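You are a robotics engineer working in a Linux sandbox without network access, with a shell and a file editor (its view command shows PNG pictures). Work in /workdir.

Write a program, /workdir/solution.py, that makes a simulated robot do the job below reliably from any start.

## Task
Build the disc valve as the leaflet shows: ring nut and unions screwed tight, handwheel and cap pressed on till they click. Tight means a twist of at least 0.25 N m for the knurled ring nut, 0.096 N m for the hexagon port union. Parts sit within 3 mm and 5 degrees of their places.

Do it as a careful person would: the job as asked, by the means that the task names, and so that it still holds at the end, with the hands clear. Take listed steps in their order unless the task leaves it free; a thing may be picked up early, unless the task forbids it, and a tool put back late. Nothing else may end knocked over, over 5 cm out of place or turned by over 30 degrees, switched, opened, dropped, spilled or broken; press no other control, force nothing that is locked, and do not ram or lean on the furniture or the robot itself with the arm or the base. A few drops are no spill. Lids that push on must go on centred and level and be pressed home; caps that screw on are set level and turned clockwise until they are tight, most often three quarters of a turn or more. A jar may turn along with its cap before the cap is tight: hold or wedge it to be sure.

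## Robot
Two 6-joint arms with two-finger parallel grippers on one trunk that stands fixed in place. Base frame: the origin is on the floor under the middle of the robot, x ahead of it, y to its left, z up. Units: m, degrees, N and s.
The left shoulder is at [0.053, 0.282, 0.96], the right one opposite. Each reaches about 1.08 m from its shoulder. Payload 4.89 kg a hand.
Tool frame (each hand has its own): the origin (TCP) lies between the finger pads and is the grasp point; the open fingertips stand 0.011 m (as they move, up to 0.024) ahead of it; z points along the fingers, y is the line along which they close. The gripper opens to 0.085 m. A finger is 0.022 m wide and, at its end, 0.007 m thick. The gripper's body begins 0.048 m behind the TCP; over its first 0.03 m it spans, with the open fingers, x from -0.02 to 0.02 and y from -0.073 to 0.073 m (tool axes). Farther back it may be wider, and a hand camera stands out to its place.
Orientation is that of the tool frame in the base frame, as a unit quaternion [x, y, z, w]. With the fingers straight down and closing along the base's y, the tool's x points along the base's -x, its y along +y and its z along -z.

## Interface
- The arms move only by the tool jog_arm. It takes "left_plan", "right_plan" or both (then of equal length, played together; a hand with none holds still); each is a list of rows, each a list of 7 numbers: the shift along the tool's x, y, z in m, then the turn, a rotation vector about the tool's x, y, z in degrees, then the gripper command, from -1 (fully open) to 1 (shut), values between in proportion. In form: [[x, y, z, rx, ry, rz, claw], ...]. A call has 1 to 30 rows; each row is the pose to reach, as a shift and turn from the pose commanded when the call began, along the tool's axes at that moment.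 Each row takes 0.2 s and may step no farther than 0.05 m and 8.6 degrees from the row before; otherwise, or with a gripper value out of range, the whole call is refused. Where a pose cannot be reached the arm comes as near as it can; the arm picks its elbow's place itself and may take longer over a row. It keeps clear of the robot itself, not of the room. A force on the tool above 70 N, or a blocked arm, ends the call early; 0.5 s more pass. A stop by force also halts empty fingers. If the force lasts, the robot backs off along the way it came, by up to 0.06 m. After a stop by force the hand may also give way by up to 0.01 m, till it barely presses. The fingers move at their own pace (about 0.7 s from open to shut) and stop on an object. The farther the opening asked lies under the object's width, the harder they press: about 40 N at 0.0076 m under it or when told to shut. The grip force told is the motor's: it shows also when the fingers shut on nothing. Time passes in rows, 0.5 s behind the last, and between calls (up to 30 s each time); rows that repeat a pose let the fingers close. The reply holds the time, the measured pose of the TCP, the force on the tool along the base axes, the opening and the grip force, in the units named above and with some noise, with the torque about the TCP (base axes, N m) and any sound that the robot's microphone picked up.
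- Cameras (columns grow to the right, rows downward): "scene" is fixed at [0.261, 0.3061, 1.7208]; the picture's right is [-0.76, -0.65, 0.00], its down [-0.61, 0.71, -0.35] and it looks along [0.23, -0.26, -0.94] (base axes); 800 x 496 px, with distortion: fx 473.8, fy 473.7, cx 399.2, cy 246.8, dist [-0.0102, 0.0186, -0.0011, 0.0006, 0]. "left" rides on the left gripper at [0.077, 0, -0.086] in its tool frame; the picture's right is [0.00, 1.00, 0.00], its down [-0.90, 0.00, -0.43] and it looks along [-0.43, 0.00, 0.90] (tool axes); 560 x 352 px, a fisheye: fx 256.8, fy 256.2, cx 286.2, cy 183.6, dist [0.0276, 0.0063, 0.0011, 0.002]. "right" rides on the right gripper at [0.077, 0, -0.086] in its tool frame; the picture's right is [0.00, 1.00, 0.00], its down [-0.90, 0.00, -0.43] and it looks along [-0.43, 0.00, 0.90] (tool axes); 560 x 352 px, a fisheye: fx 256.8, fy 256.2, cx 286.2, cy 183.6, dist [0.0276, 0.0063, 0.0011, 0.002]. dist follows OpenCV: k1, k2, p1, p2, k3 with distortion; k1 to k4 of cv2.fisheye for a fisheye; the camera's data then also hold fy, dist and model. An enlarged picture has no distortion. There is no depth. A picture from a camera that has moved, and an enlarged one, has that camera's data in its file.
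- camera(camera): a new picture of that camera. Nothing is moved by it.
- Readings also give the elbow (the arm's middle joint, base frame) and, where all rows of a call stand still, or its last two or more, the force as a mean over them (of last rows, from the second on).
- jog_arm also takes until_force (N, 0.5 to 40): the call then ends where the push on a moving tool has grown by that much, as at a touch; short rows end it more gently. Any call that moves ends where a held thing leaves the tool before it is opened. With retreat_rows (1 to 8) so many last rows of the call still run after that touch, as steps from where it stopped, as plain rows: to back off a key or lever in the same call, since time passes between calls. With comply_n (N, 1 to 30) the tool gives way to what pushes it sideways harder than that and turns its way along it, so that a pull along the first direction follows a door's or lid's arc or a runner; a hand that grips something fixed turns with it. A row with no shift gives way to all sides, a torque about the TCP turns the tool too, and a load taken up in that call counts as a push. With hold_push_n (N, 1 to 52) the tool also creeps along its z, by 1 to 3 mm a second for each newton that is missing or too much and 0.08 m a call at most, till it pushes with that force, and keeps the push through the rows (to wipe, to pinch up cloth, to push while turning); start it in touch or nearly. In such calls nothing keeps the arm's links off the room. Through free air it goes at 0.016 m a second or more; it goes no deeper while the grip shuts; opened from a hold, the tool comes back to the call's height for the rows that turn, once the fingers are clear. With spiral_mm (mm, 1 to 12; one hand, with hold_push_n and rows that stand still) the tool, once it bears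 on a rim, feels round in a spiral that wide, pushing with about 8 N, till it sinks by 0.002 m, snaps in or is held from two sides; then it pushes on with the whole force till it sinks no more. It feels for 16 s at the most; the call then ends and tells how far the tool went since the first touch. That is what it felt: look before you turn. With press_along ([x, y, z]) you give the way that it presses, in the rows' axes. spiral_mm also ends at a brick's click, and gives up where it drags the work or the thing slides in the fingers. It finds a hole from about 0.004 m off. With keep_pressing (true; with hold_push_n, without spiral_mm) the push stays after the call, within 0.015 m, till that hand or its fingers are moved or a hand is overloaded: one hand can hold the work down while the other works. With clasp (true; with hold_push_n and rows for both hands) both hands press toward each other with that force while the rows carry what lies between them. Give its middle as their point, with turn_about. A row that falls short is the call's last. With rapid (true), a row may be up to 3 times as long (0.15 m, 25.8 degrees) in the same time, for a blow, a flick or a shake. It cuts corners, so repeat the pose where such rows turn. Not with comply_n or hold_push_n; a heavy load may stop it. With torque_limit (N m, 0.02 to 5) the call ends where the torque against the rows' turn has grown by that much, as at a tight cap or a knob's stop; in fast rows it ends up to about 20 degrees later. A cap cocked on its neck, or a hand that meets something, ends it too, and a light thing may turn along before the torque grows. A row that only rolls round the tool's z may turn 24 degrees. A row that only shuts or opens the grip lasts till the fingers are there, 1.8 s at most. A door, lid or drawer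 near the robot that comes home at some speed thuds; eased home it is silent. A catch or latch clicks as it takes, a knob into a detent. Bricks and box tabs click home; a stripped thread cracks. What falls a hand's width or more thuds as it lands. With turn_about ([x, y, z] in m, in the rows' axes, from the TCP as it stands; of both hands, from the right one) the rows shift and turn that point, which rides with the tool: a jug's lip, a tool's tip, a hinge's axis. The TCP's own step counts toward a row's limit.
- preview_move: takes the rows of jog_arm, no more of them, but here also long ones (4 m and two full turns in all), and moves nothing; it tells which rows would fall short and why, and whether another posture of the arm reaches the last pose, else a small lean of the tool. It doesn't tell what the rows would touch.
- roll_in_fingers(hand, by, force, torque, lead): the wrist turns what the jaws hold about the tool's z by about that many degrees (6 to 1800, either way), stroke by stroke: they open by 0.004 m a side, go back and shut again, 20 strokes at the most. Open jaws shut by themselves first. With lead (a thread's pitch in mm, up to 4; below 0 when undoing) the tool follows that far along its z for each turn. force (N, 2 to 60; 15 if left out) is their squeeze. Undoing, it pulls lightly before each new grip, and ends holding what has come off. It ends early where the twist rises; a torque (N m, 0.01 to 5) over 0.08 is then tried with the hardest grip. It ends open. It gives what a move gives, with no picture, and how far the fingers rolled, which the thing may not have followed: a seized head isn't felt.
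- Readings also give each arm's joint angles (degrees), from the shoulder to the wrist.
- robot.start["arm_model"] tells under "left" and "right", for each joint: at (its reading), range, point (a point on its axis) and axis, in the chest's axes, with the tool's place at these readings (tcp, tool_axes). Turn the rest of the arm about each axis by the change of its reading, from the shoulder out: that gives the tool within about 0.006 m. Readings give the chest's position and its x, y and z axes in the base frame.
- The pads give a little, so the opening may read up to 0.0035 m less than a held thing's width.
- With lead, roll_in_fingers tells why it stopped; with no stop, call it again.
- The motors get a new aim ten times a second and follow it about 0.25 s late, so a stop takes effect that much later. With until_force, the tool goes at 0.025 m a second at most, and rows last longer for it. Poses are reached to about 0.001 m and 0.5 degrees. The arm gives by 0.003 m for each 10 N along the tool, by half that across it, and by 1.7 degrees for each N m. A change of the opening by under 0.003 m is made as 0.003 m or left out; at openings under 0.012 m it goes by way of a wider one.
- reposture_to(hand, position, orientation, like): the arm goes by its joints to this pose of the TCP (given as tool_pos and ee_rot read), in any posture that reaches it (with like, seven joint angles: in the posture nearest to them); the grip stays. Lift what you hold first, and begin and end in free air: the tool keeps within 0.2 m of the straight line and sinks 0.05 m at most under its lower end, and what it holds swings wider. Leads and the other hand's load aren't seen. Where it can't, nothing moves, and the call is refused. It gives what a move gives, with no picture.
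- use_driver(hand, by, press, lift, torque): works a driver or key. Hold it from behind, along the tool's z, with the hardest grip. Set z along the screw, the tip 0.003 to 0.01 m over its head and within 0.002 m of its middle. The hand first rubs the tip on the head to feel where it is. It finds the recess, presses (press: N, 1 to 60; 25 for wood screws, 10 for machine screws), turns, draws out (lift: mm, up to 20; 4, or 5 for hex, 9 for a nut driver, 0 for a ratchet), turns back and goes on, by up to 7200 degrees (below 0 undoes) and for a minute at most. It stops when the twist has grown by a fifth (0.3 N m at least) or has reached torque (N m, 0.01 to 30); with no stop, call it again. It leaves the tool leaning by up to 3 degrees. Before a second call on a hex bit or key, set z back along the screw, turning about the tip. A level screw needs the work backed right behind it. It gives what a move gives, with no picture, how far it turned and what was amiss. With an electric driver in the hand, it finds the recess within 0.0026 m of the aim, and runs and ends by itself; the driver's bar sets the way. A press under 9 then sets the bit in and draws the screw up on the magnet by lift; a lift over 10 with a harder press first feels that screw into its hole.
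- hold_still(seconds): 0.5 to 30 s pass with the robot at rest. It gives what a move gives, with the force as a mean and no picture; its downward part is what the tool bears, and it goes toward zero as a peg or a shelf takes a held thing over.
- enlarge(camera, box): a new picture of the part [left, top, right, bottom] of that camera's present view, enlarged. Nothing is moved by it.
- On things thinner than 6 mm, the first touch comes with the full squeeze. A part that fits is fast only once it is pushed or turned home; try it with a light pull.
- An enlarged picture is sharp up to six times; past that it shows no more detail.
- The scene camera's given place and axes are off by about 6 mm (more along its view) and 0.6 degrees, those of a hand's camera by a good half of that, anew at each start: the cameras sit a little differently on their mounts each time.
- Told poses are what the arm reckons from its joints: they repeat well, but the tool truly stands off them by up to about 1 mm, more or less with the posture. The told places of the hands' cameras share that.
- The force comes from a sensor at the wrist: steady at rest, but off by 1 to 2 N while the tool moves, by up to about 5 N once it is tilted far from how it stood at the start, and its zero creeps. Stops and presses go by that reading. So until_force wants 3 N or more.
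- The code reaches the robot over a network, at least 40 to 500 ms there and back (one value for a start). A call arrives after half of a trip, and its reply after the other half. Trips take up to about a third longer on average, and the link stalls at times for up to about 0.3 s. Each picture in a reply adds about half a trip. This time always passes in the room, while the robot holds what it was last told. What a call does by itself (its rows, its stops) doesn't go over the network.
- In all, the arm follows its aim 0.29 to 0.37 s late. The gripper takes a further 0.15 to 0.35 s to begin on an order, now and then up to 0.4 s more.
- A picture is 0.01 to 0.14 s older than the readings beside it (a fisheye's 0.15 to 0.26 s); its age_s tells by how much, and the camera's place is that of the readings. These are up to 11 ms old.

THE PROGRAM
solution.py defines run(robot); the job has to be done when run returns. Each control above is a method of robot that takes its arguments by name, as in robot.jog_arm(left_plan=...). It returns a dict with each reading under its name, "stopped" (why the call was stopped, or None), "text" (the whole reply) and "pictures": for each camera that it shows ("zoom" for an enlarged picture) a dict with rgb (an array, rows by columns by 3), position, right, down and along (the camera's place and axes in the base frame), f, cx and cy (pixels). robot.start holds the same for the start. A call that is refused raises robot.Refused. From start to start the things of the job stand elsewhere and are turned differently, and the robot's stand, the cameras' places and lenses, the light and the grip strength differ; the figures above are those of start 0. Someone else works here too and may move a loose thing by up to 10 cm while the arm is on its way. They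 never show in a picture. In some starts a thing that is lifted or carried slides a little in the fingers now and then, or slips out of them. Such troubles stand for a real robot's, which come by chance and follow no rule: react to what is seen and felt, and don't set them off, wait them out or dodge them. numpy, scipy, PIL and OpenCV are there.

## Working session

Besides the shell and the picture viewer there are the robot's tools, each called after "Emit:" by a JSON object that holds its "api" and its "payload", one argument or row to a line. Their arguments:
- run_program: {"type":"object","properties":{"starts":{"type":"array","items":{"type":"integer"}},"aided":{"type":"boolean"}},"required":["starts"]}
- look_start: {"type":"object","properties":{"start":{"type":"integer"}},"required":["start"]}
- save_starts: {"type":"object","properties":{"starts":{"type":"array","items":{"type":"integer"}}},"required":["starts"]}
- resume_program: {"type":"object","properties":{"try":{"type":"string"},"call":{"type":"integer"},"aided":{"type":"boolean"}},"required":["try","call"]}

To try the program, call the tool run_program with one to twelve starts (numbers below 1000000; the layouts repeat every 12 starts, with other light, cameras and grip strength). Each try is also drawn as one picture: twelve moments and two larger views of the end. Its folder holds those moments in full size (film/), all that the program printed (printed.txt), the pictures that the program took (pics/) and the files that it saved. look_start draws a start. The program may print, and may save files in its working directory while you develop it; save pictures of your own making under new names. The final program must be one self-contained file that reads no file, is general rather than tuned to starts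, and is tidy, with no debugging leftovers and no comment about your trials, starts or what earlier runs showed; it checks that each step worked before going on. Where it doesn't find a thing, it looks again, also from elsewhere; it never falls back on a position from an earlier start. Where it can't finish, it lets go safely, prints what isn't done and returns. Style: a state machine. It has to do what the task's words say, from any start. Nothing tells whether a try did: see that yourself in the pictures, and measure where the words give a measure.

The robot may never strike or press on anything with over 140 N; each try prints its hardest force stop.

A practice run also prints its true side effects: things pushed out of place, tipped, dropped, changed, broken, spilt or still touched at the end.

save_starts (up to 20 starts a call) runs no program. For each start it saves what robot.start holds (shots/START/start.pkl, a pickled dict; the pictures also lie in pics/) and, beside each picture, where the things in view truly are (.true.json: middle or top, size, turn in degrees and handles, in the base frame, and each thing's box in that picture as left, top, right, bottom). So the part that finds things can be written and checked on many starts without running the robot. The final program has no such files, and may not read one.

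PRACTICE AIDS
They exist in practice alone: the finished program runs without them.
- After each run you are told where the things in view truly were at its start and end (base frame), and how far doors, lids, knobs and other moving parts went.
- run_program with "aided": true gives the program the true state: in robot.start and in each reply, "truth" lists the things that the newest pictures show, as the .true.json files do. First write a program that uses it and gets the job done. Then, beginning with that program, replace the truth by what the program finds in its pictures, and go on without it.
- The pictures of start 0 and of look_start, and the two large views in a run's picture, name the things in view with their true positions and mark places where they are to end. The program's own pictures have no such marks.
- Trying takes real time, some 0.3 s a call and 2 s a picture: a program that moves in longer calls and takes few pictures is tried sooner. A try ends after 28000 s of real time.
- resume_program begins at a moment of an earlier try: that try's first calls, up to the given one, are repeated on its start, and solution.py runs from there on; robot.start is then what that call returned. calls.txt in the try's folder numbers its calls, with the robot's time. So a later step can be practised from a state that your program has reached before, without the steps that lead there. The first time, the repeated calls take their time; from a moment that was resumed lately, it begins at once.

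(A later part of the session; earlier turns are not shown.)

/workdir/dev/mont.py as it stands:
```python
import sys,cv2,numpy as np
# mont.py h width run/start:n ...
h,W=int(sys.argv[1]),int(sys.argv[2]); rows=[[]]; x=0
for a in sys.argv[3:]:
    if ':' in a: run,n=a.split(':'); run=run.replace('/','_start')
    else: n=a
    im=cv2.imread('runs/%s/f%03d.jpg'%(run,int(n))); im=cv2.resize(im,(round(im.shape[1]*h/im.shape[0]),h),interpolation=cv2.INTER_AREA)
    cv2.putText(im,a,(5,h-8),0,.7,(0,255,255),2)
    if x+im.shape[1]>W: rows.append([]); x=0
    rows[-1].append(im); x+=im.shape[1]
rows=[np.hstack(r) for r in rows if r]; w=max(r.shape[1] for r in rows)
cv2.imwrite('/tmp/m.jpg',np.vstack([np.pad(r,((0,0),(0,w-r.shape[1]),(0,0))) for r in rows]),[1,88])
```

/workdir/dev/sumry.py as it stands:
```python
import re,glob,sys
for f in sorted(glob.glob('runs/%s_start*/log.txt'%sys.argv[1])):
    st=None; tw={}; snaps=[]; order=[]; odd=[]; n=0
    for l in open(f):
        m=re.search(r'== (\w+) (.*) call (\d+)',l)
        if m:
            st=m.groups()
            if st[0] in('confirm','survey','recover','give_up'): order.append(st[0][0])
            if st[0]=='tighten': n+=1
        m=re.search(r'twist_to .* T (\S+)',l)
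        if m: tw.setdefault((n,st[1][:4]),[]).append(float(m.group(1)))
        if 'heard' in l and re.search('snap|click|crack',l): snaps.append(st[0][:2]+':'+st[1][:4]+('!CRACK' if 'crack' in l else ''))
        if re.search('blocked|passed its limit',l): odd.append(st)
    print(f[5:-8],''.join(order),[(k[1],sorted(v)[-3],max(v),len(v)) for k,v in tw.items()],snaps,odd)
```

Emit:
{"api": "run_program", "payload": {
  "starts": [83,84,85,86,87,88,89,90],
  "aided": true
}}

```text
start 83: the program ran to its end; ended at 963 s after 491 calls; force stops 0; side effects: none; picture: runs/033_start83/film.png
truly, at the start (base frame, m): blue valve body middle [0.477, 0.027, 0.759], turned 54.0 degrees; white valve seat middle [0.627, -0.08, 0.761], turned -25.0 degrees; slotted valve spindle middle [0.53, -0.177, 0.781], turned -24.0 degrees; bronze thrust bearing middle [0.329, 0.072, 0.747], turned -105.0 degrees; brass valve bonnet middle [0.578, -0.128, 0.771], turned 148.0 degrees; knurled ring nut middle [0.576, -0.017, 0.763], turned -8.0 degrees; hexagon port union middle [0.37, 0.102, 0.748], turned 155.0 degrees; hexagon port union middle [0.402, 0.16, 0.748], turned -55.0 degrees; red valve handwheel middle [0.36, -0.013, 0.765], turned -142.0 degrees; white handwheel cap middle [0.457, 0.183, 0.748], turned -72.0 degrees; steel plug gauge middle [0.512, 0.194, 0.78], turned 169.0 degrees; disc valve leaflet middle [0.742, -0.162, 0.873], turned -135.0 degrees; steel ring gauge middle [0.584, 0.273, 0.751], turned -121.0 degrees; wooden gauge case middle [0.669, 0.101, 0.753], turned -135.0 degrees; black kit board middle [0.391, 0.059, 0.748], turned -135.0 degrees; black kit board middle [0.552, -0.102, 0.748], turned -135.0 degrees
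truly, at the end (base frame, m): blue valve body middle [0.476, 0.027, 0.759], turned 47.0 degrees; white valve seat middle [0.476, 0.027, 0.761], turned -82.0 degrees; slotted valve spindle middle [0.476, 0.027, 0.791], turned -34.0 degrees; bronze thrust bearing middle [0.476, 0.027, 0.777], turned -112.0 degrees; brass valve bonnet middle [0.476, 0.027, 0.787], turned 135.0 degrees; knurled ring nut middle [0.476, 0.027, 0.78], turned 127.0 degrees; hexagon port union middle [0.439, -0.012, 0.771], turned 23.0 degrees; hexagon port union middle [0.512, 0.067, 0.771], turned 38.0 degrees; red valve handwheel middle [0.476, 0.027, 0.822], turned -148.0 degrees; white handwheel cap middle [0.476, 0.027, 0.834], turned -91.0 degrees; black kit board middle [0.391, 0.059, 0.748], turned -135.0 degrees; steel plug gauge middle [0.512, 0.194, 0.78], turned 169.0 degrees; black kit board middle [0.552, -0.102, 0.748], turned -135.0 degrees; wooden gauge case middle [0.669, 0.101, 0.753], turned -135.0 degrees; steel ring gauge middle [0.584, 0.273, 0.751], turned -121.0 degrees; disc valve leaflet middle [0.742, -0.162, 0.873], turned -135.0 degrees
The valve is built.
clock 962.9 calls 491 real 2317 rss 369

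start 84: the program ran to its end; ended at 1040 s after 520 calls; force stops 0; side effects: none; picture: runs/033_start84/film.png
truly, at the start (base frame, m): blue valve body middle [0.514, 0.05, 0.759], turned -134.0 degrees; white valve seat middle [0.604, 0.021, 0.761], turned 126.0 degrees; slotted valve spindle middle [0.566, -0.141, 0.781], turned -24.0 degrees; bronze thrust bearing middle [0.423, 0.047, 0.763], turned -79.0 degrees; brass valve bonnet middle [0.614, -0.093, 0.771], turned 148.0 degrees; knurled ring nut middle [0.363, 0.124, 0.747], turned 145.0 degrees; hexagon port union middle [0.431, 0.141, 0.749], turned 135.0 degrees; hexagon port union middle [0.314, 0.056, 0.748], turned 37.0 degrees; red valve handwheel middle [0.484, -0.091, 0.765], turned 135.0 degrees; white handwheel cap middle [0.474, 0.213, 0.748], turned 29.0 degrees; steel plug gauge middle [0.547, 0.229, 0.78], turned 169.0 degrees; steel ring gauge middle [0.619, 0.308, 0.751], turned -121.0 degrees; wooden gauge case middle [0.704, 0.136, 0.753], turned -135.0 degrees; disc valve leaflet middle [0.778, -0.127, 0.873], turned -135.0 degrees; black kit board middle [0.434, 0.088, 0.748], turned -135.0 degrees; black kit board middle [0.587, -0.066, 0.748], turned -135.0 degrees
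truly, at the end (base frame, m): blue valve body middle [0.515, 0.048, 0.759], turned -139.0 degrees; white valve seat middle [0.516, 0.048, 0.761], turned 66.0 degrees; slotted valve spindle middle [0.516, 0.048, 0.791], turned -27.0 degrees; bronze thrust bearing middle [0.515, 0.048, 0.777], turned -77.0 degrees; brass valve bonnet middle [0.515, 0.048, 0.787], turned 147.0 degrees; knurled ring nut middle [0.515, 0.048, 0.78], turned -62.0 degrees; hexagon port union middle [0.474, 0.013, 0.771], turned 25.0 degrees; hexagon port union middle [0.556, 0.083, 0.771], turned -138.0 degrees; red valve handwheel middle [0.516, 0.048, 0.822], turned 145.0 degrees; white handwheel cap middle [0.515, 0.048, 0.834], turned 21.0 degrees; black kit board middle [0.435, 0.088, 0.748], turned -135.0 degrees; black kit board middle [0.587, -0.066, 0.748], turned -135.0 degrees; steel plug gauge middle [0.547, 0.229, 0.78], turned 169.0 degrees; wooden gauge case middle [0.704, 0.136, 0.753], turned -135.0 degrees; disc valve leaflet middle [0.778, -0.127, 0.873], turned -135.0 degrees; steel ring gauge middle [0.619, 0.308, 0.751], turned -121.0 degrees
place: the seat does not go in
set_down: the port union has left the fingers
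The valve is built.
clock 1040.3 calls 520 real 2510 rss 518

start 85: the program ran to its end; ended at 1058 s after 522 calls; force stops 0; side effects: none; picture: runs/033_start85/film.png
truly, at the start (base frame, m): blue valve body middle [0.492, 0.002, 0.759], turned -134.0 degrees; white valve seat middle [0.662, -0.045, 0.761], turned -25.0 degrees; slotted valve spindle middle [0.566, -0.141, 0.781], turned -24.0 degrees; bronze thrust bearing middle [0.56, -0.044, 0.763], turned -129.0 degrees; brass valve bonnet middle [0.554, 0.11, 0.757], turned -101.0 degrees; knurled ring nut middle [0.609, 0.005, 0.763], turned 64.0 degrees; hexagon port union middle [0.367, 0.005, 0.748], turned -103.0 degrees; hexagon port union middle [0.593, 0.077, 0.748], turned 162.0 degrees; red valve handwheel middle [0.489, -0.093, 0.765], turned -138.0 degrees; white handwheel cap middle [0.348, 0.111, 0.748], turned 160.0 degrees; steel plug gauge middle [0.547, 0.229, 0.78], turned 169.0 degrees; steel ring gauge middle [0.619, 0.308, 0.751], turned -121.0 degrees; black kit board middle [0.587, -0.066, 0.748], turned -135.0 degrees; wooden gauge case middle [0.704, 0.136, 0.753], turned -135.0 degrees; disc valve leaflet middle [0.778, -0.127, 0.873], turned -135.0 degrees; black kit board middle [0.441, 0.09, 0.748], turned -138.0 degrees
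truly, at the end (base frame, m): blue valve body middle [0.492, 0.005, 0.759], turned -141.0 degrees; white valve seat middle [0.492, 0.005, 0.761], turned -11.0 degrees; slotted valve spindle middle [0.492, 0.005, 0.791], turned -24.0 degrees; bronze thrust bearing middle [0.492, 0.005, 0.777], turned -130.0 degrees; brass valve bonnet middle [0.492, 0.005, 0.787], turned -40.0 degrees; knurled ring nut middle [0.492, 0.005, 0.78], turned -96.0 degrees; hexagon port union middle [0.45, -0.029, 0.771], turned -92.0 degrees; hexagon port union middle [0.534, 0.039, 0.771], turned -91.0 degrees; red valve handwheel middle [0.492, 0.005, 0.822], turned -125.0 degrees; white handwheel cap middle [0.492, 0.005, 0.833], turned 155.0 degrees; black kit board middle [0.441, 0.09, 0.748], turned -138.0 degrees; black kit board middle [0.587, -0.066, 0.748], turned -135.0 degrees; steel plug gauge middle [0.547, 0.229, 0.78], turned 169.0 degrees; wooden gauge case middle [0.704, 0.136, 0.753], turned -135.0 degrees; disc valve leaflet middle [0.778, -0.127, 0.873], turned -135.0 degrees; steel ring gauge middle [0.619, 0.308, 0.751], turned -121.0 degrees
The valve is built.
clock 1057.5 calls 522 real 2492 rss 374

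start 86: the program ran to its end; ended at 1168 s after 542 calls; force stops 0; side effects: none; picture: runs/033_start86/film.png
truly, at the start (base frame, m): blue valve body middle [0.47, -0.007, 0.759], turned -136.0 degrees; white valve seat middle [0.626, -0.081, 0.761], turned -25.0 degrees; slotted valve spindle middle [0.53, -0.177, 0.781], turned -24.0 degrees; bronze thrust bearing middle [0.307, 0.057, 0.747], turned -110.0 degrees; brass valve bonnet middle [0.578, -0.129, 0.771], turned 148.0 degrees; knurled ring nut middle [0.564, -0.011, 0.763], turned 42.0 degrees; hexagon port union middle [0.356, 0.123, 0.748], turned 27.0 degrees; hexagon port union middle [0.474, 0.079, 0.748], turned -35.0 degrees; red valve handwheel middle [0.432, 0.155, 0.758], turned -54.0 degrees; white handwheel cap middle [0.369, -0.049, 0.748], turned 61.0 degrees; steel ring gauge middle [0.584, 0.273, 0.751], turned -121.0 degrees; steel plug gauge middle [0.512, 0.194, 0.78], turned 169.0 degrees; wooden gauge case middle [0.669, 0.1, 0.753], turned -135.0 degrees; disc valve leaflet middle [0.742, -0.162, 0.873], turned -135.0 degrees; black kit board middle [0.552, -0.102, 0.748], turned -135.0 degrees; black kit board middle [0.391, 0.059, 0.748], turned -135.0 degrees
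truly, at the end (base frame, m): blue valve body middle [0.47, -0.006, 0.759], turned -144.0 degrees; white valve seat middle [0.47, -0.006, 0.761], turned -78.0 degrees; slotted valve spindle middle [0.47, -0.006, 0.791], turned -38.0 degrees; bronze thrust bearing middle [0.47, -0.005, 0.777], turned -119.0 degrees; brass valve bonnet middle [0.47, -0.006, 0.787], turned 141.0 degrees; knurled ring nut middle [0.47, -0.006, 0.78], turned 176.0 degrees; hexagon port union middle [0.514, 0.026, 0.771], turned -22.0 degrees; hexagon port union middle [0.427, -0.038, 0.771], turned 82.0 degrees; red valve handwheel middle [0.47, -0.006, 0.822], turned 22.0 degrees; white handwheel cap middle [0.471, -0.006, 0.834], turned 88.0 degrees; black kit board middle [0.391, 0.058, 0.748], turned -135.0 degrees; black kit board middle [0.552, -0.102, 0.748], turned -135.0 degrees; steel plug gauge middle [0.512, 0.194, 0.78], turned 169.0 degrees; wooden gauge case middle [0.669, 0.1, 0.753], turned -135.0 degrees; disc valve leaflet middle [0.742, -0.162, 0.873], turned -135.0 degrees; steel ring gauge middle [0.584, 0.273, 0.751], turned -121.0 degrees
set_down: the port union has left the fingers
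set_down: the port union has left the fingers
The valve is built.
clock 1167.7 calls 542 real 2647 rss 531

start 87: the program ran to its end; ended at 1083 s after 485 calls; force stops 0; side effects: none; picture: runs/033_start87/film.png
truly, at the start (base frame, m): blue valve body middle [0.467, -0.001, 0.759], turned 39.0 degrees; white valve seat middle [0.557, 0.064, 0.745], turned -112.0 degrees; slotted valve spindle middle [0.566, -0.141, 0.781], turned -24.0 degrees; bronze thrust bearing middle [0.523, 0.125, 0.747], turned -38.0 degrees; brass valve bonnet middle [0.614, -0.093, 0.771], turned 148.0 degrees; knurled ring nut middle [0.609, 0.005, 0.763], turned 64.0 degrees; hexagon port union middle [0.446, 0.206, 0.748], turned -161.0 degrees; hexagon port union middle [0.366, 0.096, 0.748], turned -42.0 degrees; red valve handwheel middle [0.513, -0.091, 0.765], turned 61.0 degrees; white handwheel cap middle [0.369, 0.017, 0.748], turned 75.0 degrees; steel plug gauge middle [0.547, 0.229, 0.78], turned 169.0 degrees; steel ring gauge middle [0.619, 0.308, 0.751], turned -121.0 degrees; black kit board middle [0.426, 0.094, 0.748], turned -135.0 degrees; wooden gauge case middle [0.704, 0.136, 0.753], turned -135.0 degrees; black kit board middle [0.587, -0.066, 0.748], turned -135.0 degrees; disc valve leaflet middle [0.778, -0.127, 0.873], turned -135.0 degrees
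truly, at the end (base frame, m): blue valve body middle [0.468, 0.002, 0.759], turned 35.0 degrees; white valve seat middle [0.468, 0.002, 0.761], turned 178.0 degrees; slotted valve spindle middle [0.468, 0.002, 0.791], turned -32.0 degrees; bronze thrust bearing middle [0.468, 0.002, 0.777], turned -44.0 degrees; brass valve bonnet middle [0.468, 0.002, 0.787], turned 149.0 degrees; knurled ring nut middle [0.468, 0.002, 0.78], turned -141.0 degrees; hexagon port union middle [0.512, 0.033, 0.771], turned -148.0 degrees; hexagon port union middle [0.424, -0.029, 0.771], turned 88.0 degrees; red valve handwheel middle [0.468, 0.002, 0.822], turned 80.0 degrees; white handwheel cap middle [0.468, 0.002, 0.833], turned 150.0 degrees; black kit board middle [0.426, 0.094, 0.748], turned -135.0 degrees; black kit board middle [0.587, -0.066, 0.748], turned -135.0 degrees; steel plug gauge middle [0.547, 0.229, 0.78], turned 169.0 degrees; wooden gauge case middle [0.704, 0.136, 0.753], turned -135.0 degrees; disc valve leaflet middle [0.778, -0.127, 0.873], turned -135.0 degrees; steel ring gauge middle [0.619, 0.308, 0.751], turned -121.0 degrees
The valve is built.
clock 1083.0 calls 485 real 2567 rss 369

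start 88: the program ran to its end; ended at 988 s after 499 calls; force stops 0; side effects: none; picture: runs/033_start88/film.png
truly, at the start (base frame, m): blue valve body middle [0.558, 0.142, 0.759], turned -136.0 degrees; white valve seat middle [0.688, 0.058, 0.761], turned -25.0 degrees; slotted valve spindle middle [0.593, -0.039, 0.781], turned -24.0 degrees; bronze thrust bearing middle [0.528, 0.329, 0.747], turned 166.0 degrees; brass valve bonnet middle [0.64, 0.009, 0.771], turned 148.0 degrees; knurled ring nut middle [0.419, 0.12, 0.756], turned -53.0 degrees; hexagon port union middle [0.475, 0.132, 0.748], turned 115.0 degrees; hexagon port union middle [0.389, 0.193, 0.748], turned 16.0 degrees; red valve handwheel middle [0.533, 0.018, 0.765], turned 13.0 degrees; white handwheel cap middle [0.333, 0.176, 0.748], turned 179.0 degrees; steel plug gauge middle [0.583, 0.335, 0.78], turned 169.0 degrees; steel ring gauge middle [0.655, 0.414, 0.751], turned -121.0 degrees; wooden gauge case middle [0.74, 0.242, 0.753], turned -135.0 degrees; black kit board middle [0.465, 0.2, 0.748], turned -138.0 degrees; black kit board middle [0.613, 0.036, 0.748], turned -134.0 degrees; disc valve leaflet middle [0.813, -0.021, 0.873], turned -135.0 degrees
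truly, at the end (base frame, m): blue valve body middle [0.556, 0.141, 0.759], turned -139.0 degrees; white valve seat middle [0.556, 0.141, 0.761], turned -101.0 degrees; slotted valve spindle middle [0.557, 0.141, 0.791], turned -20.0 degrees; bronze thrust bearing middle [0.557, 0.141, 0.777], turned 155.0 degrees; brass valve bonnet middle [0.557, 0.141, 0.787], turned 143.0 degrees; knurled ring nut middle [0.556, 0.141, 0.78], turned 116.0 degrees; hexagon port union middle [0.516, 0.105, 0.771], turned -81.0 degrees; hexagon port union middle [0.597, 0.176, 0.771], turned 46.0 degrees; red valve handwheel middle [0.557, 0.141, 0.822], turned 26.0 degrees; white handwheel cap middle [0.557, 0.141, 0.833], turned 177.0 degrees; black kit board middle [0.465, 0.2, 0.748], turned -138.0 degrees; black kit board middle [0.613, 0.036, 0.748], turned -134.0 degrees; steel plug gauge middle [0.583, 0.335, 0.78], turned 169.0 degrees; wooden gauge case middle [0.74, 0.242, 0.753], turned -135.0 degrees; disc valve leaflet middle [0.813, -0.021, 0.873], turned -135.0 degrees; steel ring gauge middle [0.655, 0.414, 0.751], turned -121.0 degrees
The valve is built.
clock 988.2 calls 499 real 2359 rss 372

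start 89: the program ran to its end; ended at 1007 s after 517 calls; force stops 0; side effects: none; picture: runs/033_start89/film.png
truly, at the start (base frame, m): blue valve body middle [0.401, 0.069, 0.759], turned -136.0 degrees; white valve seat middle [0.591, 0.025, 0.761], turned -25.0 degrees; slotted valve spindle middle [0.495, -0.071, 0.781], turned -24.0 degrees; bronze thrust bearing middle [0.517, 0.144, 0.747], turned -53.0 degrees; brass valve bonnet middle [0.543, -0.023, 0.771], turned 148.0 degrees; knurled ring nut middle [0.538, 0.076, 0.763], turned 64.0 degrees; hexagon port union middle [0.308, 0.185, 0.748], turned 148.0 degrees; hexagon port union middle [0.438, 0.268, 0.748], turned -158.0 degrees; red valve handwheel middle [0.463, 0.019, 0.765], turned 85.0 degrees; white handwheel cap middle [0.473, 0.176, 0.748], turned -98.0 degrees; steel plug gauge middle [0.477, 0.3, 0.78], turned 169.0 degrees; disc valve leaflet middle [0.707, -0.056, 0.873], turned -135.0 degrees; wooden gauge case middle [0.634, 0.206, 0.753], turned -135.0 degrees; black kit board middle [0.516, 0.004, 0.748], turned -135.0 degrees; steel ring gauge middle [0.549, 0.379, 0.751], turned -121.0 degrees; black kit board middle [0.356, 0.165, 0.748], turned -135.0 degrees
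truly, at the end (base frame, m): blue valve body middle [0.401, 0.067, 0.759], turned -140.0 degrees; white valve seat middle [0.401, 0.067, 0.761], turned -117.0 degrees; slotted valve spindle middle [0.401, 0.067, 0.791], turned -30.0 degrees; bronze thrust bearing middle [0.401, 0.067, 0.777], turned -7.0 degrees; brass valve bonnet middle [0.401, 0.067, 0.787], turned 148.0 degrees; knurled ring nut middle [0.401, 0.067, 0.78], turned -147.0 degrees; hexagon port union middle [0.36, 0.033, 0.771], turned 23.0 degrees; hexagon port union middle [0.443, 0.102, 0.771], turned -145.0 degrees; red valve handwheel middle [0.401, 0.067, 0.822], turned 85.0 degrees; white handwheel cap middle [0.401, 0.067, 0.834], turned -95.0 degrees; black kit board middle [0.356, 0.164, 0.748], turned -135.0 degrees; black kit board middle [0.516, 0.004, 0.748], turned -135.0 degrees; steel plug gauge middle [0.477, 0.3, 0.78], turned 169.0 degrees; wooden gauge case middle [0.634, 0.206, 0.753], turned -135.0 degrees; disc valve leaflet middle [0.707, -0.056, 0.873], turned -135.0 degrees; steel ring gauge middle [0.549, 0.379, 0.751], turned -121.0 degrees
The valve is built.
clock 1006.8 calls 517 real 2436 rss 373

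start 90: the program ran to its end; ended at 1304 s after 578 calls; force stops 0; side effects: none; picture: runs/033_start90/film.png
truly, at the start (base frame, m): blue valve body middle [0.464, 0.09, 0.759], turned 47.0 degrees; white valve seat middle [0.632, 0.002, 0.761], turned -25.0 degrees; slotted valve spindle middle [0.536, -0.094, 0.781], turned -24.0 degrees; bronze thrust bearing middle [0.373, 0.212, 0.747], turned 87.0 degrees; brass valve bonnet middle [0.584, -0.046, 0.771], turned 148.0 degrees; knurled ring nut middle [0.578, 0.052, 0.763], turned 65.0 degrees; hexagon port union middle [0.473, 0.238, 0.748], turned 24.0 degrees; hexagon port union middle [0.464, 0.186, 0.75], turned 40.0 degrees; red valve handwheel middle [0.285, 0.105, 0.749], turned -108.0 degrees; white handwheel cap middle [0.335, 0.167, 0.748], turned 47.0 degrees; disc valve leaflet middle [0.742, -0.092, 0.873], turned -135.0 degrees; steel plug gauge middle [0.512, 0.264, 0.78], turned 169.0 degrees; steel ring gauge middle [0.584, 0.344, 0.751], turned -121.0 degrees; black kit board middle [0.557, -0.019, 0.748], turned -135.0 degrees; wooden gauge case middle [0.669, 0.171, 0.753], turned -135.0 degrees; black kit board middle [0.391, 0.129, 0.748], turned -135.0 degrees
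truly, at the end (base frame, m): blue valve body middle [0.464, 0.091, 0.759], turned 40.0 degrees; white valve seat middle [0.464, 0.091, 0.761], turned -117.0 degrees; slotted valve spindle middle [0.464, 0.091, 0.791], turned -28.0 degrees; bronze thrust bearing middle [0.464, 0.091, 0.777], turned 85.0 degrees; brass valve bonnet middle [0.464, 0.091, 0.787], turned 80.0 degrees; knurled ring nut middle [0.464, 0.091, 0.78], turned -150.0 degrees; hexagon port union middle [0.505, 0.126, 0.771], turned -166.0 degrees; hexagon port union middle [0.423, 0.056, 0.771], turned -149.0 degrees; red valve handwheel middle [0.464, 0.091, 0.822], turned -95.0 degrees; white handwheel cap middle [0.464, 0.091, 0.833], turned 42.0 degrees; black kit board middle [0.391, 0.129, 0.748], turned -135.0 degrees; steel plug gauge middle [0.512, 0.264, 0.78], turned 169.0 degrees; black kit board middle [0.557, -0.019, 0.748], turned -135.0 degrees; wooden gauge case middle [0.669, 0.171, 0.753], turned -135.0 degrees; steel ring gauge middle [0.584, 0.344, 0.751], turned -121.0 degrees; disc valve leaflet middle [0.742, -0.092, 0.873], turned -135.0 degrees
place: the seat has left the fingers
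place: the spindle does not go in
place: the bonnet has left the fingers
place: the bonnet has left the fingers
The valve is built.
clock 1303.4 calls 578 real 2941 rss 492
```

```bash
cd /workdir; python3 dev/sumry.py 033; for s in 84 86 90; do echo "--- $s"; grep -B7 -A14 "TROUBLE\|feel True.*$" runs/033_start$s/log.txt | grep -v "screw\|twist_to\|bear_down\|    f0\|    f1\|stock" | grep -B8 -A10 "TROUBLE" | cut -c1-150 | head -90; done
```

```text
033_start83 sc [('ring', 0.385, 0.445, 12), ('port', 0.172, 0.203, 19), ('port', 0.165, 0.215, 18)] ['pr:hand', 'pl:cap'] []
033_start84 sccrsc [('ring', 0.38, 0.5, 9), ('port', 0.17, 0.18, 22), ('port', 0.168, 0.178, 11)] ['pr:hand', 'pl:cap'] []
033_start85 scc [('ring', 0.398, 0.568, 11), ('port', 0.168, 0.188, 17), ('port', 0.217, 0.267, 19)] ['pr:hand', 'pr:cap'] []
033_start86 scrscrsc [('ring', 0.43, 0.52, 9), ('port', 0.16, 0.17, 10), ('port', 0.165, 0.175, 16)] ['pr:hand', 'pl:cap'] []
033_start87 scc [('ring', 0.39, 0.51, 12), ('port', 0.163, 0.172, 7), ('port', 0.168, 0.207, 21)] ['pr:hand', 'pr:cap'] []
033_start88 sc [('ring', 0.393, 0.482, 8), ('port', 0.2, 0.23, 12), ('port', 0.168, 0.198, 21)] ['pr:hand', 'pr:cap'] []
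033_start89 sc [('ring', 0.388, 0.527, 11), ('port', 0.175, 0.255, 27), ('port', 0.175, 0.195, 19)] ['pr:hand', 'pl:cap'] []
033_start90 sccrsrsrs [('ring', 0.443, 0.552, 13), ('port', 0.163, 0.172, 18), ('port', 0.163, 0.172, 11)] ['pr:hand', 'pr:cap'] []
--- 84
 454.2     close 0.45 f053 moved [-3.6  0.7 -1. ] tilt 90 foot 14.9  true d[-1.6  2.5 -0.4] tilt 90
 454.2     plan w20+14 lean 45 rest tilt 0
 454.2 == pick port union call 223 real 1186 rss 369
 469.3     pick 0.31 [-0.  -0.3 -0. ] f054
 473.1     feel False [-0.1 -0.2  0. ] F [ 0.  -0.4 -0.5]
 474.8 == set_down port union call 229 real 1214 rss 369
 476.6    ! jog_arm stopped in row 6 (left hand): the held thing left the tool; the commanded pose is now the measured one
 476.6     short go set_down [ 24.4 100. ]
 476.6 TROUBLE the port union has left the fingers
 476.6 == recover port union call 230 real 1217 rss 369
 481.1 == survey port union call 233 real 1222 rss 369
 493.0 == confirm port union call 243 real 1257 rss 518
 505.6     close 0.45 f056 moved [-2.2 -0.9  0.5] tilt 90 foot 15.5  true d[ 0.4 -0.3  0.2] tilt 90
 505.6 == inspect port union call 247 real 1275 rss 518
 514.4     close 0.45 f057 moved [ 0.1 -0.1  0.1] tilt 90 foot 15.6  true d[ 0.5 -0.3  0.3] tilt 90
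 514.4     plan w20+14 lean 35 rest tilt 0
 514.4 == pick port union call 251 real 1291 rss 518
 525.5     pick 0.65 [-0.1  0.1 -0. ] f058
 529.3     feel False [ 0.   0.2 -0.3] F [-0.4  0.1  0.3]
--- 86
--
 470.7     plan w27+14 lean 0 rest tilt 90
 470.7 == pick port union call 212 real 1195 rss 370
 484.5     pick 0.54 [ 0.   0.3 -0.2] f051
 488.6     feel False [-0.3  0.5 -0.1] F [ 0.3 -0.1  0.3]
 490.2 == set_down port union call 217 real 1219 rss 370
 494.8    ! jog_arm stopped in row 19 (left hand): the held thing left the tool; the commanded pose is now the measured one
 494.8     short go set_down [  0.8 130.6]
 494.8 TROUBLE the port union has left the fingers
 494.8 == recover port union call 218 real 1230 rss 370
 499.5 == survey port union call 221 real 1235 rss 370
 508.9 == confirm port union call 231 real 1262 rss 516
 522.2     close 0.52 f053 moved [ 0.4 -0.3 -0.5] tilt 90 foot 16.2  true d[-0.8  0.1  1. ] tilt 90
 522.2 == inspect port union call 235 real 1281 rss 516
 531.5     close 0.51 f054 moved [ 0.3  0.1 -0.3] tilt 90 foot 15.9  true d[-0.5  0.2  0.7] tilt 90
 531.5     plan w20+14 lean 45 rest tilt 0
 531.5 == pick port union call 239 real 1298 rss 516
 541.9     pick 0.49 [-0.1 -0.3  0. ] f055
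 545.9     feel False [-0.7 -0.1  0.2] F [-1.4 -2.5 -0.1]
--
--
 739.1     plan w20+14 lean 50 rest tilt 0
 739.1 == pick port union call 337 real 1760 rss 516
 747.9     pick 0.53 [ 0.1  0.4 -0. ] f074
 751.8     feel False [0.1 0.2 0.1] F [-1.   2.5  1.8]
 753.3 == set_down port union call 342 real 1778 rss 516
 755.1    ! jog_arm stopped in row 6 (left hand): the held thing left the tool; the commanded pose is now the measured one
 755.1     short go set_down [55.2 89.7]
 755.1 TROUBLE the port union has left the fingers
 755.1 == recover port union call 343 real 1781 rss 516
 759.7 == survey port union call 346 real 1786 rss 516
 769.2 == confirm port union call 356 real 1817 rss 528
 783.7     close 0.44 f076 moved [-0.3 -0.3 -0.9] tilt 90 foot -0.6  true d[-0.6  0.1  0.2] tilt 90
 783.7 == inspect port union call 360 real 1837 rss 528
 793.5     close 0.47 f077 moved [ 0.2 -0.1  0.3] tilt 90 foot -0.3  true d[-0.4 -0.1  0.6] tilt 90
 793.5     plan w13+14 lean 0 rest tilt 90
 793.5 == pick port union call 364 real 1863 rss 529
 810.1     pick 0.64 [ 0.   0.5 -0.1] f078
 814.0     feel False [-0.1 -0.1  0.3] F [0.5 0.1 0.7]
--- 90
 104.8     plan w36+14 lean 0 fit
 104.8 == pick seat call 40 real 212 rss 370
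 109.3     pick 0.80 [-0.1 -0.1  0.2] f011
 113.3     feel False [-0.4 -0.3  0.3] F [0.  0.1 0.1]
 115.9 == place seat call 45 real 228 rss 370
 120.5    ! jog_arm stopped in row 19 (left hand): the held thing left the tool; the commanded pose is now the measured one
 120.5     short go place [0.5 0.5]
 120.5 TROUBLE the seat has left the fingers
 120.5 == recover seat call 46 real 239 rss 370
 125.7 == survey seat call 49 real 246 rss 370
 135.6 == check seat call 59 real 280 rss 472
 145.2     body True 0.70 f013 [0.4 0.1 0.2] 46.3  true d[ 0.5 -0.4  0.1] tilt 0
 145.2     part False 0.33 f014 [-0.3  0.1 21.3] tilt 0.1 spin -3  true d[ 0.3 -0.6 -1.6] tilt 24
 145.2     part False 0.33 f015 [-0.   0.4 28.9] tilt 0.3 spin -6  true d[ 0.2 -0.2  6. ] tilt 24
 145.2 == inspect seat call 63 real 301 rss 472
 153.4     close 0.59 f016 moved [  0.3   0.1 -11.9] tilt 24 foot 15.8  true d[ 0.9 -0.4 -0.6] tilt 24
 153.4 == prod seat call 67 real 328 rss 474
 173.3    ! jog_arm stopped in row 9 (left hand): the force on the tool changed by as much as was asked; the commanded pose now li
--
--
 296.0     plan w24+14 lean 0 fit
 296.0 == pick bonnet call 136 real 612 rss 474
 300.0     pick 0.74 [0.6 0.3 0.1] f036
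 304.2     feel False [ 0.2 -0.4 -0.3] F [0.4 0.3 0. ]
 306.1 == place bonnet call 141 real 626 rss 474
 308.8    ! jog_arm stopped in row 9 (left hand): the held thing left the tool; the commanded pose is now the measured one
 308.8     short go place [154.8   1.1]
 308.8 TROUBLE the bonnet has left the fingers
 308.8 == recover bonnet call 142 real 630 rss 474
 314.1 == survey bonnet call 145 real 637 rss 474
 323.5 == inspect bonnet call 155 real 670 rss 474
 336.9     close 0.62 f038 moved [0.5 0.2 0.7] tilt 0 foot 17.3  true d[-0.3 -0.2  0.8] tilt 0
 336.9     plan w24+14 lean 0 fit
 336.9 == pick bonnet call 159 real 691 rss 474
 341.4     pick 0.78 [-0.1  0.  -0.3] f039
 345.4     feel False [ 0.3 -0.4 -0.1] F [0.8 0.7 0.2]
 347.2 == place bonnet call 164 real 707 rss 474
 349.1    ! jog_arm stopped in row 5 (left hand): the held thing left the tool; the commanded pose is now the measured one
 349.1     short go place [181.5  54.7]
 349.1 TROUBLE the bonnet has left the fingers
 349.1 == recover bonnet call 165 real 711 rss 474
 354.1 == survey bonnet call 168 real 717 rss 474
 364.3 == inspect bonnet call 178 real 752 rss 485
 378.2     close 0.69 f041 moved [ 1.1  0.3 -0.6] tilt 0 foot 16.1  true d[ 0.7  0.3 -0.3] tilt 0
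 378.2     plan w24+14 lean 0 fit
 378.2 == pick bonnet call 182 real 768 rss 485
 382.7     pick 0.78 [-0.1 -0.1  0.1] f042
 386.7     feel False [0.1 0.5 0.4] F [-0.1  0.3  0.1]
 388.4 == place bonnet call 187 real 780 rss 485
 393.1     held True 0.77 f043 [ 0.4  0.4 -0.2] 0.1 deg w 24.0  true d[ 0.2 -0.5  0.2] tilt 0
```

```bash
cd /workdir; sed -n 1,50p runs/033_start84/log.txt | cut -c1-160 | grep -A22 "== pick seat"; grep -A14 "== pick spindle" runs/033_start90/log.txt | cut -c1-160
```

```text
  97.4 == pick seat call 40 real 202 rss 369
 101.3     pick 0.77 [0.1 0.2 0.3] f011
 105.2     feel False [ 0.5 -0.4 -0.8] F [-0.2  0.  -0.1]
 107.6 == place seat call 45 real 219 rss 369
 111.7     held True 0.73 f012 [-0.2 -0.4 -0.1] 0.2 deg w 36.0  true d[-0.2 -0.5 -0.2] tilt 0
 111.7     body True 0.68 f013 [ 0.  -0.1  0.2] 46.0  true d[ 0.5 -0.4 -0.2] tilt 0
 116.1     feel False [-0.1  0.1  1.6] F [ 1.2 -0.6  3. ]
 117.3 == place seat call 51 real 244 rss 369
 118.8     held True 0.73 f014 [ 0. -0. -0.] 0.1 deg w 36.0  true d[ 0.5 -0.2  0.1] tilt 0
 118.8     body True 0.67 f015 [-0.1 -0.1  0.3] 46.0  true d[ 0.4 -0.4 -0.2] tilt 0
 123.2     feel False [ 0.1 -0.1  0.1] F [0.  0.2 1.9]
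 126.1 == check seat call 58 real 265 rss 369
 127.5     body True 0.71 f016 [ 0.2 -0.   0.3] 46.0  true d[ 0.6 -0.5 -0.2] tilt 0
 127.5     part True 0.79 f017 [ 0.1  0.1 16.4] tilt 0.2 spin 2  true d[ 0.6 -0.4  0.2] tilt 0
 127.5 == inspect spindle call 61 real 273 rss 369
 134.0     close 0.61 f018 moved [-0.2  0.   0.4] tilt 0 foot 8.3  true d[-0.2 -0.1  0.2] tilt 0
 134.0     plan w12+14 lean 0 fit
 134.0 == pick spindle call 65 real 285 rss 369
 137.9     pick 0.67 [-0.1 -0.3  0.1] f019
 141.5     feel False [ 0.6 -0.7  0.4] F [0.  0.2 0.3]
 143.1 == place spindle call 70 real 301 rss 369
 147.0     held True 0.56 f020 [ 0.2 -0.2 -0.8] 0.5 deg w 11.5  true d[0.2 0.6 1.2] tilt 0
 147.0     body True 0.70 f021 [0.1 0.4 0.2] 46.0  true d[ 0.7 -0.1 -0.2] tilt 0
 212.4 == pick spindle call 92 real 434 rss 474
 216.7     pick 0.68 [0.  0.1 0. ] f022
 221.0     feel False [-0.2 -0.3 -0. ] F [ 0.1  0.6 -0.2]
 222.9 == place spindle call 97 real 453 rss 474
 226.9     held True 0.52 f023 [-0.2 -0.3 -0.1] 0.8 deg w 11.5  true d[-0.4 -0.   0.9] tilt 1
 226.9     body True 0.72 f024 [-0.1  0.3  0.2] 46.4  true d[ 0.4 -0.   0.1] tilt 0
 234.6    ! jog_arm stopped in row 12 (left hand): the force on the tool changed by as much as was asked; the commanded pose now l
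 234.6     feel True [ 0.1 -0.   6.6] F [0.6 0.3 0.5]
 236.4 == place spindle call 103 real 490 rss 474
 238.0     held True 0.54 f025 [0.1 0.  3.7] 0.3 deg w 11.5  true d[-0.4  0.2  1. ] tilt 0
 238.0     body True 0.72 f026 [ 0.1 -0.2  0.1] 46.4  true d[ 0.6 -0.2  0.1] tilt 0
 246.0    ! jog_arm stopped in row 12 (left hand): the force on the tool changed by as much as was asked; the commanded pose now l
 246.0     feel True [-0.3  0.3  2.8] F [0.3 0.2 0.2]
 248.9 == check spindle call 110 real 520 rss 474
 251.4     body True 0.75 f027 [0.1 0.  0.2] 46.4  true d[ 0.7 -0.2  0.1] tilt 0
```

```bash
cd /workdir; sed -n '/153.4 == prod/,/296.0 == pick/p' runs/033_start90/log.txt | cut -c1-170; python3 dev/mont.py 400 1600 033/90:14 16 17 18 19 20 23 25 28; python3 dev/mont.py 400 1600 033/84:53 54 56 > /dev/null; cp /tmp/m.jpg /tmp/m2.jpg; python3 dev/mont.py 400 1600 033/90:14 16 17 18 19 20 23 25 28
```

```text
 153.4 == prod seat call 67 real 328 rss 474
 173.3    ! jog_arm stopped in row 9 (left hand): the force on the tool changed by as much as was asked; the commanded pose now li
 173.3     feel True [ 0.7 -0.3  8.5] F [-0.2  0.4  0.6]
 176.9 == inspect seat call 72 real 351 rss 474
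 181.7     close 0.76 f017 moved [-0.2 -0.2 -2.4] tilt 15 foot 15.8  true d[ 0.6 -0.6 -0. ] tilt 15
 181.7 == prod seat call 76 real 362 rss 474
 193.0    ! jog_arm stopped in row 9 (left hand): the force on the tool changed by as much as was asked; the commanded pose now li
 193.0     feel True [ 0.8  0.5 10.4] F [ 0.5  0.4 -0.5]
 196.6 == inspect seat call 81 real 384 rss 474
 201.5     close 0.77 f018 moved [ 0.3  0.3 -4. ] tilt 0 foot 15.9  true d[ 0.9 -0.2 -0. ] tilt 0
 201.5 == check seat call 85 real 399 rss 474
 204.9     body True 0.70 f019 [-0.1  0.1  0.1] 46.3  true d[ 0.5 -0.4  0.1] tilt 0
 204.9     part True 0.80 f020 [ 0.1 -0.  16.3] tilt 0.2 spin -3  true d[ 0.6 -0.3  0.4] tilt 0
 204.9 == inspect spindle call 88 real 413 rss 474
 212.4     close 0.58 f021 moved [ 0.9 -0.1 -0.5] tilt 0 foot 8.4  true d[ 0.2 -0.3  0.5] tilt 0
 212.4     plan w12+14 lean 0 fit
 212.4 == pick spindle call 92 real 434 rss 474
 216.7     pick 0.68 [0.  0.1 0. ] f022
 221.0     feel False [-0.2 -0.3 -0. ] F [ 0.1  0.6 -0.2]
 222.9 == place spindle call 97 real 453 rss 474
 226.9     held True 0.52 f023 [-0.2 -0.3 -0.1] 0.8 deg w 11.5  true d[-0.4 -0.   0.9] tilt 1
 226.9     body True 0.72 f024 [-0.1  0.3  0.2] 46.4  true d[ 0.4 -0.   0.1] tilt 0
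 234.6    ! jog_arm stopped in row 12 (left hand): the force on the tool changed by as much as was asked; the commanded pose now l
 234.6     feel True [ 0.1 -0.   6.6] F [0.6 0.3 0.5]
 236.4 == place spindle call 103 real 490 rss 474
 238.0     held True 0.54 f025 [0.1 0.  3.7] 0.3 deg w 11.5  true d[-0.4  0.2  1. ] tilt 0
 238.0     body True 0.72 f026 [ 0.1 -0.2  0.1] 46.4  true d[ 0.6 -0.2  0.1] tilt 0
 246.0    ! jog_arm stopped in row 12 (left hand): the force on the tool changed by as much as was asked; the commanded pose now l
 246.0     feel True [-0.3  0.3  2.8] F [0.3 0.2 0.2]
 248.9 == check spindle call 110 real 520 rss 474
 251.4     body True 0.75 f027 [0.1 0.  0.2] 46.4  true d[ 0.7 -0.2  0.1] tilt 0
 251.4     part True 0.60 f028 [ 0.1  0.1 18. ] tilt 0.1 spin -4  true d[ 0.6 -0.1  0. ] tilt 0
 251.4 == inspect bearing call 113 real 529 rss 474
 259.8     close 0.63 f029 moved [-0.2  0.3 -1.8] tilt 0 foot -0.2  true d[ 0.5  0.1 -0.2] tilt 0
 259.8     plan w17+14 lean 0 fit
 259.8 == pick bearing call 117 real 542 rss 474
 263.9     pick 0.74 [ 0.1 -0.4  0.1] f030
 268.0     feel False [ 0.2 -0.   0.4] F [ 0.7  0.6 -0.1]
 269.8 == place bearing call 122 real 556 rss 474
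 274.2     held True 0.64 f031 [-0.5  0.2 -0.1] 0.1 deg w 16.8  true d[ 0.1 -0.1  0.3] tilt 0
 274.2     body True 0.74 f032 [ 0.1 -0.2  0.2] 46.4  true d[ 0.8 -0.4  0.1] tilt 0
 282.6     feel False [ 0.5 -0.4  0.2] F [0.3 0.3 0.3]
 285.7 == check bearing call 129 real 593 rss 474
 288.7     body True 0.73 f033 [-0.2  0.3  0.2] 46.4  true d[ 0.6 -0.1  0.1] tilt 0
 288.7     part True 0.82 f034 [ 0.2 -0.  30.1] tilt 0.2 spin 1  true d[-0.3  0.   0.2] tilt 0
 288.7 == inspect bonnet call 132 real 602 rss 474
 296.0     close 0.69 f035 moved [ 0.6  0.4 -0.5] tilt 0 foot 16.2  true d[ 0.2 -0.1 -0.2] tilt 0
 296.0     plan w24+14 lean 0 fit
 296.0 == pick bonnet call 136 real 612 rss 474
```

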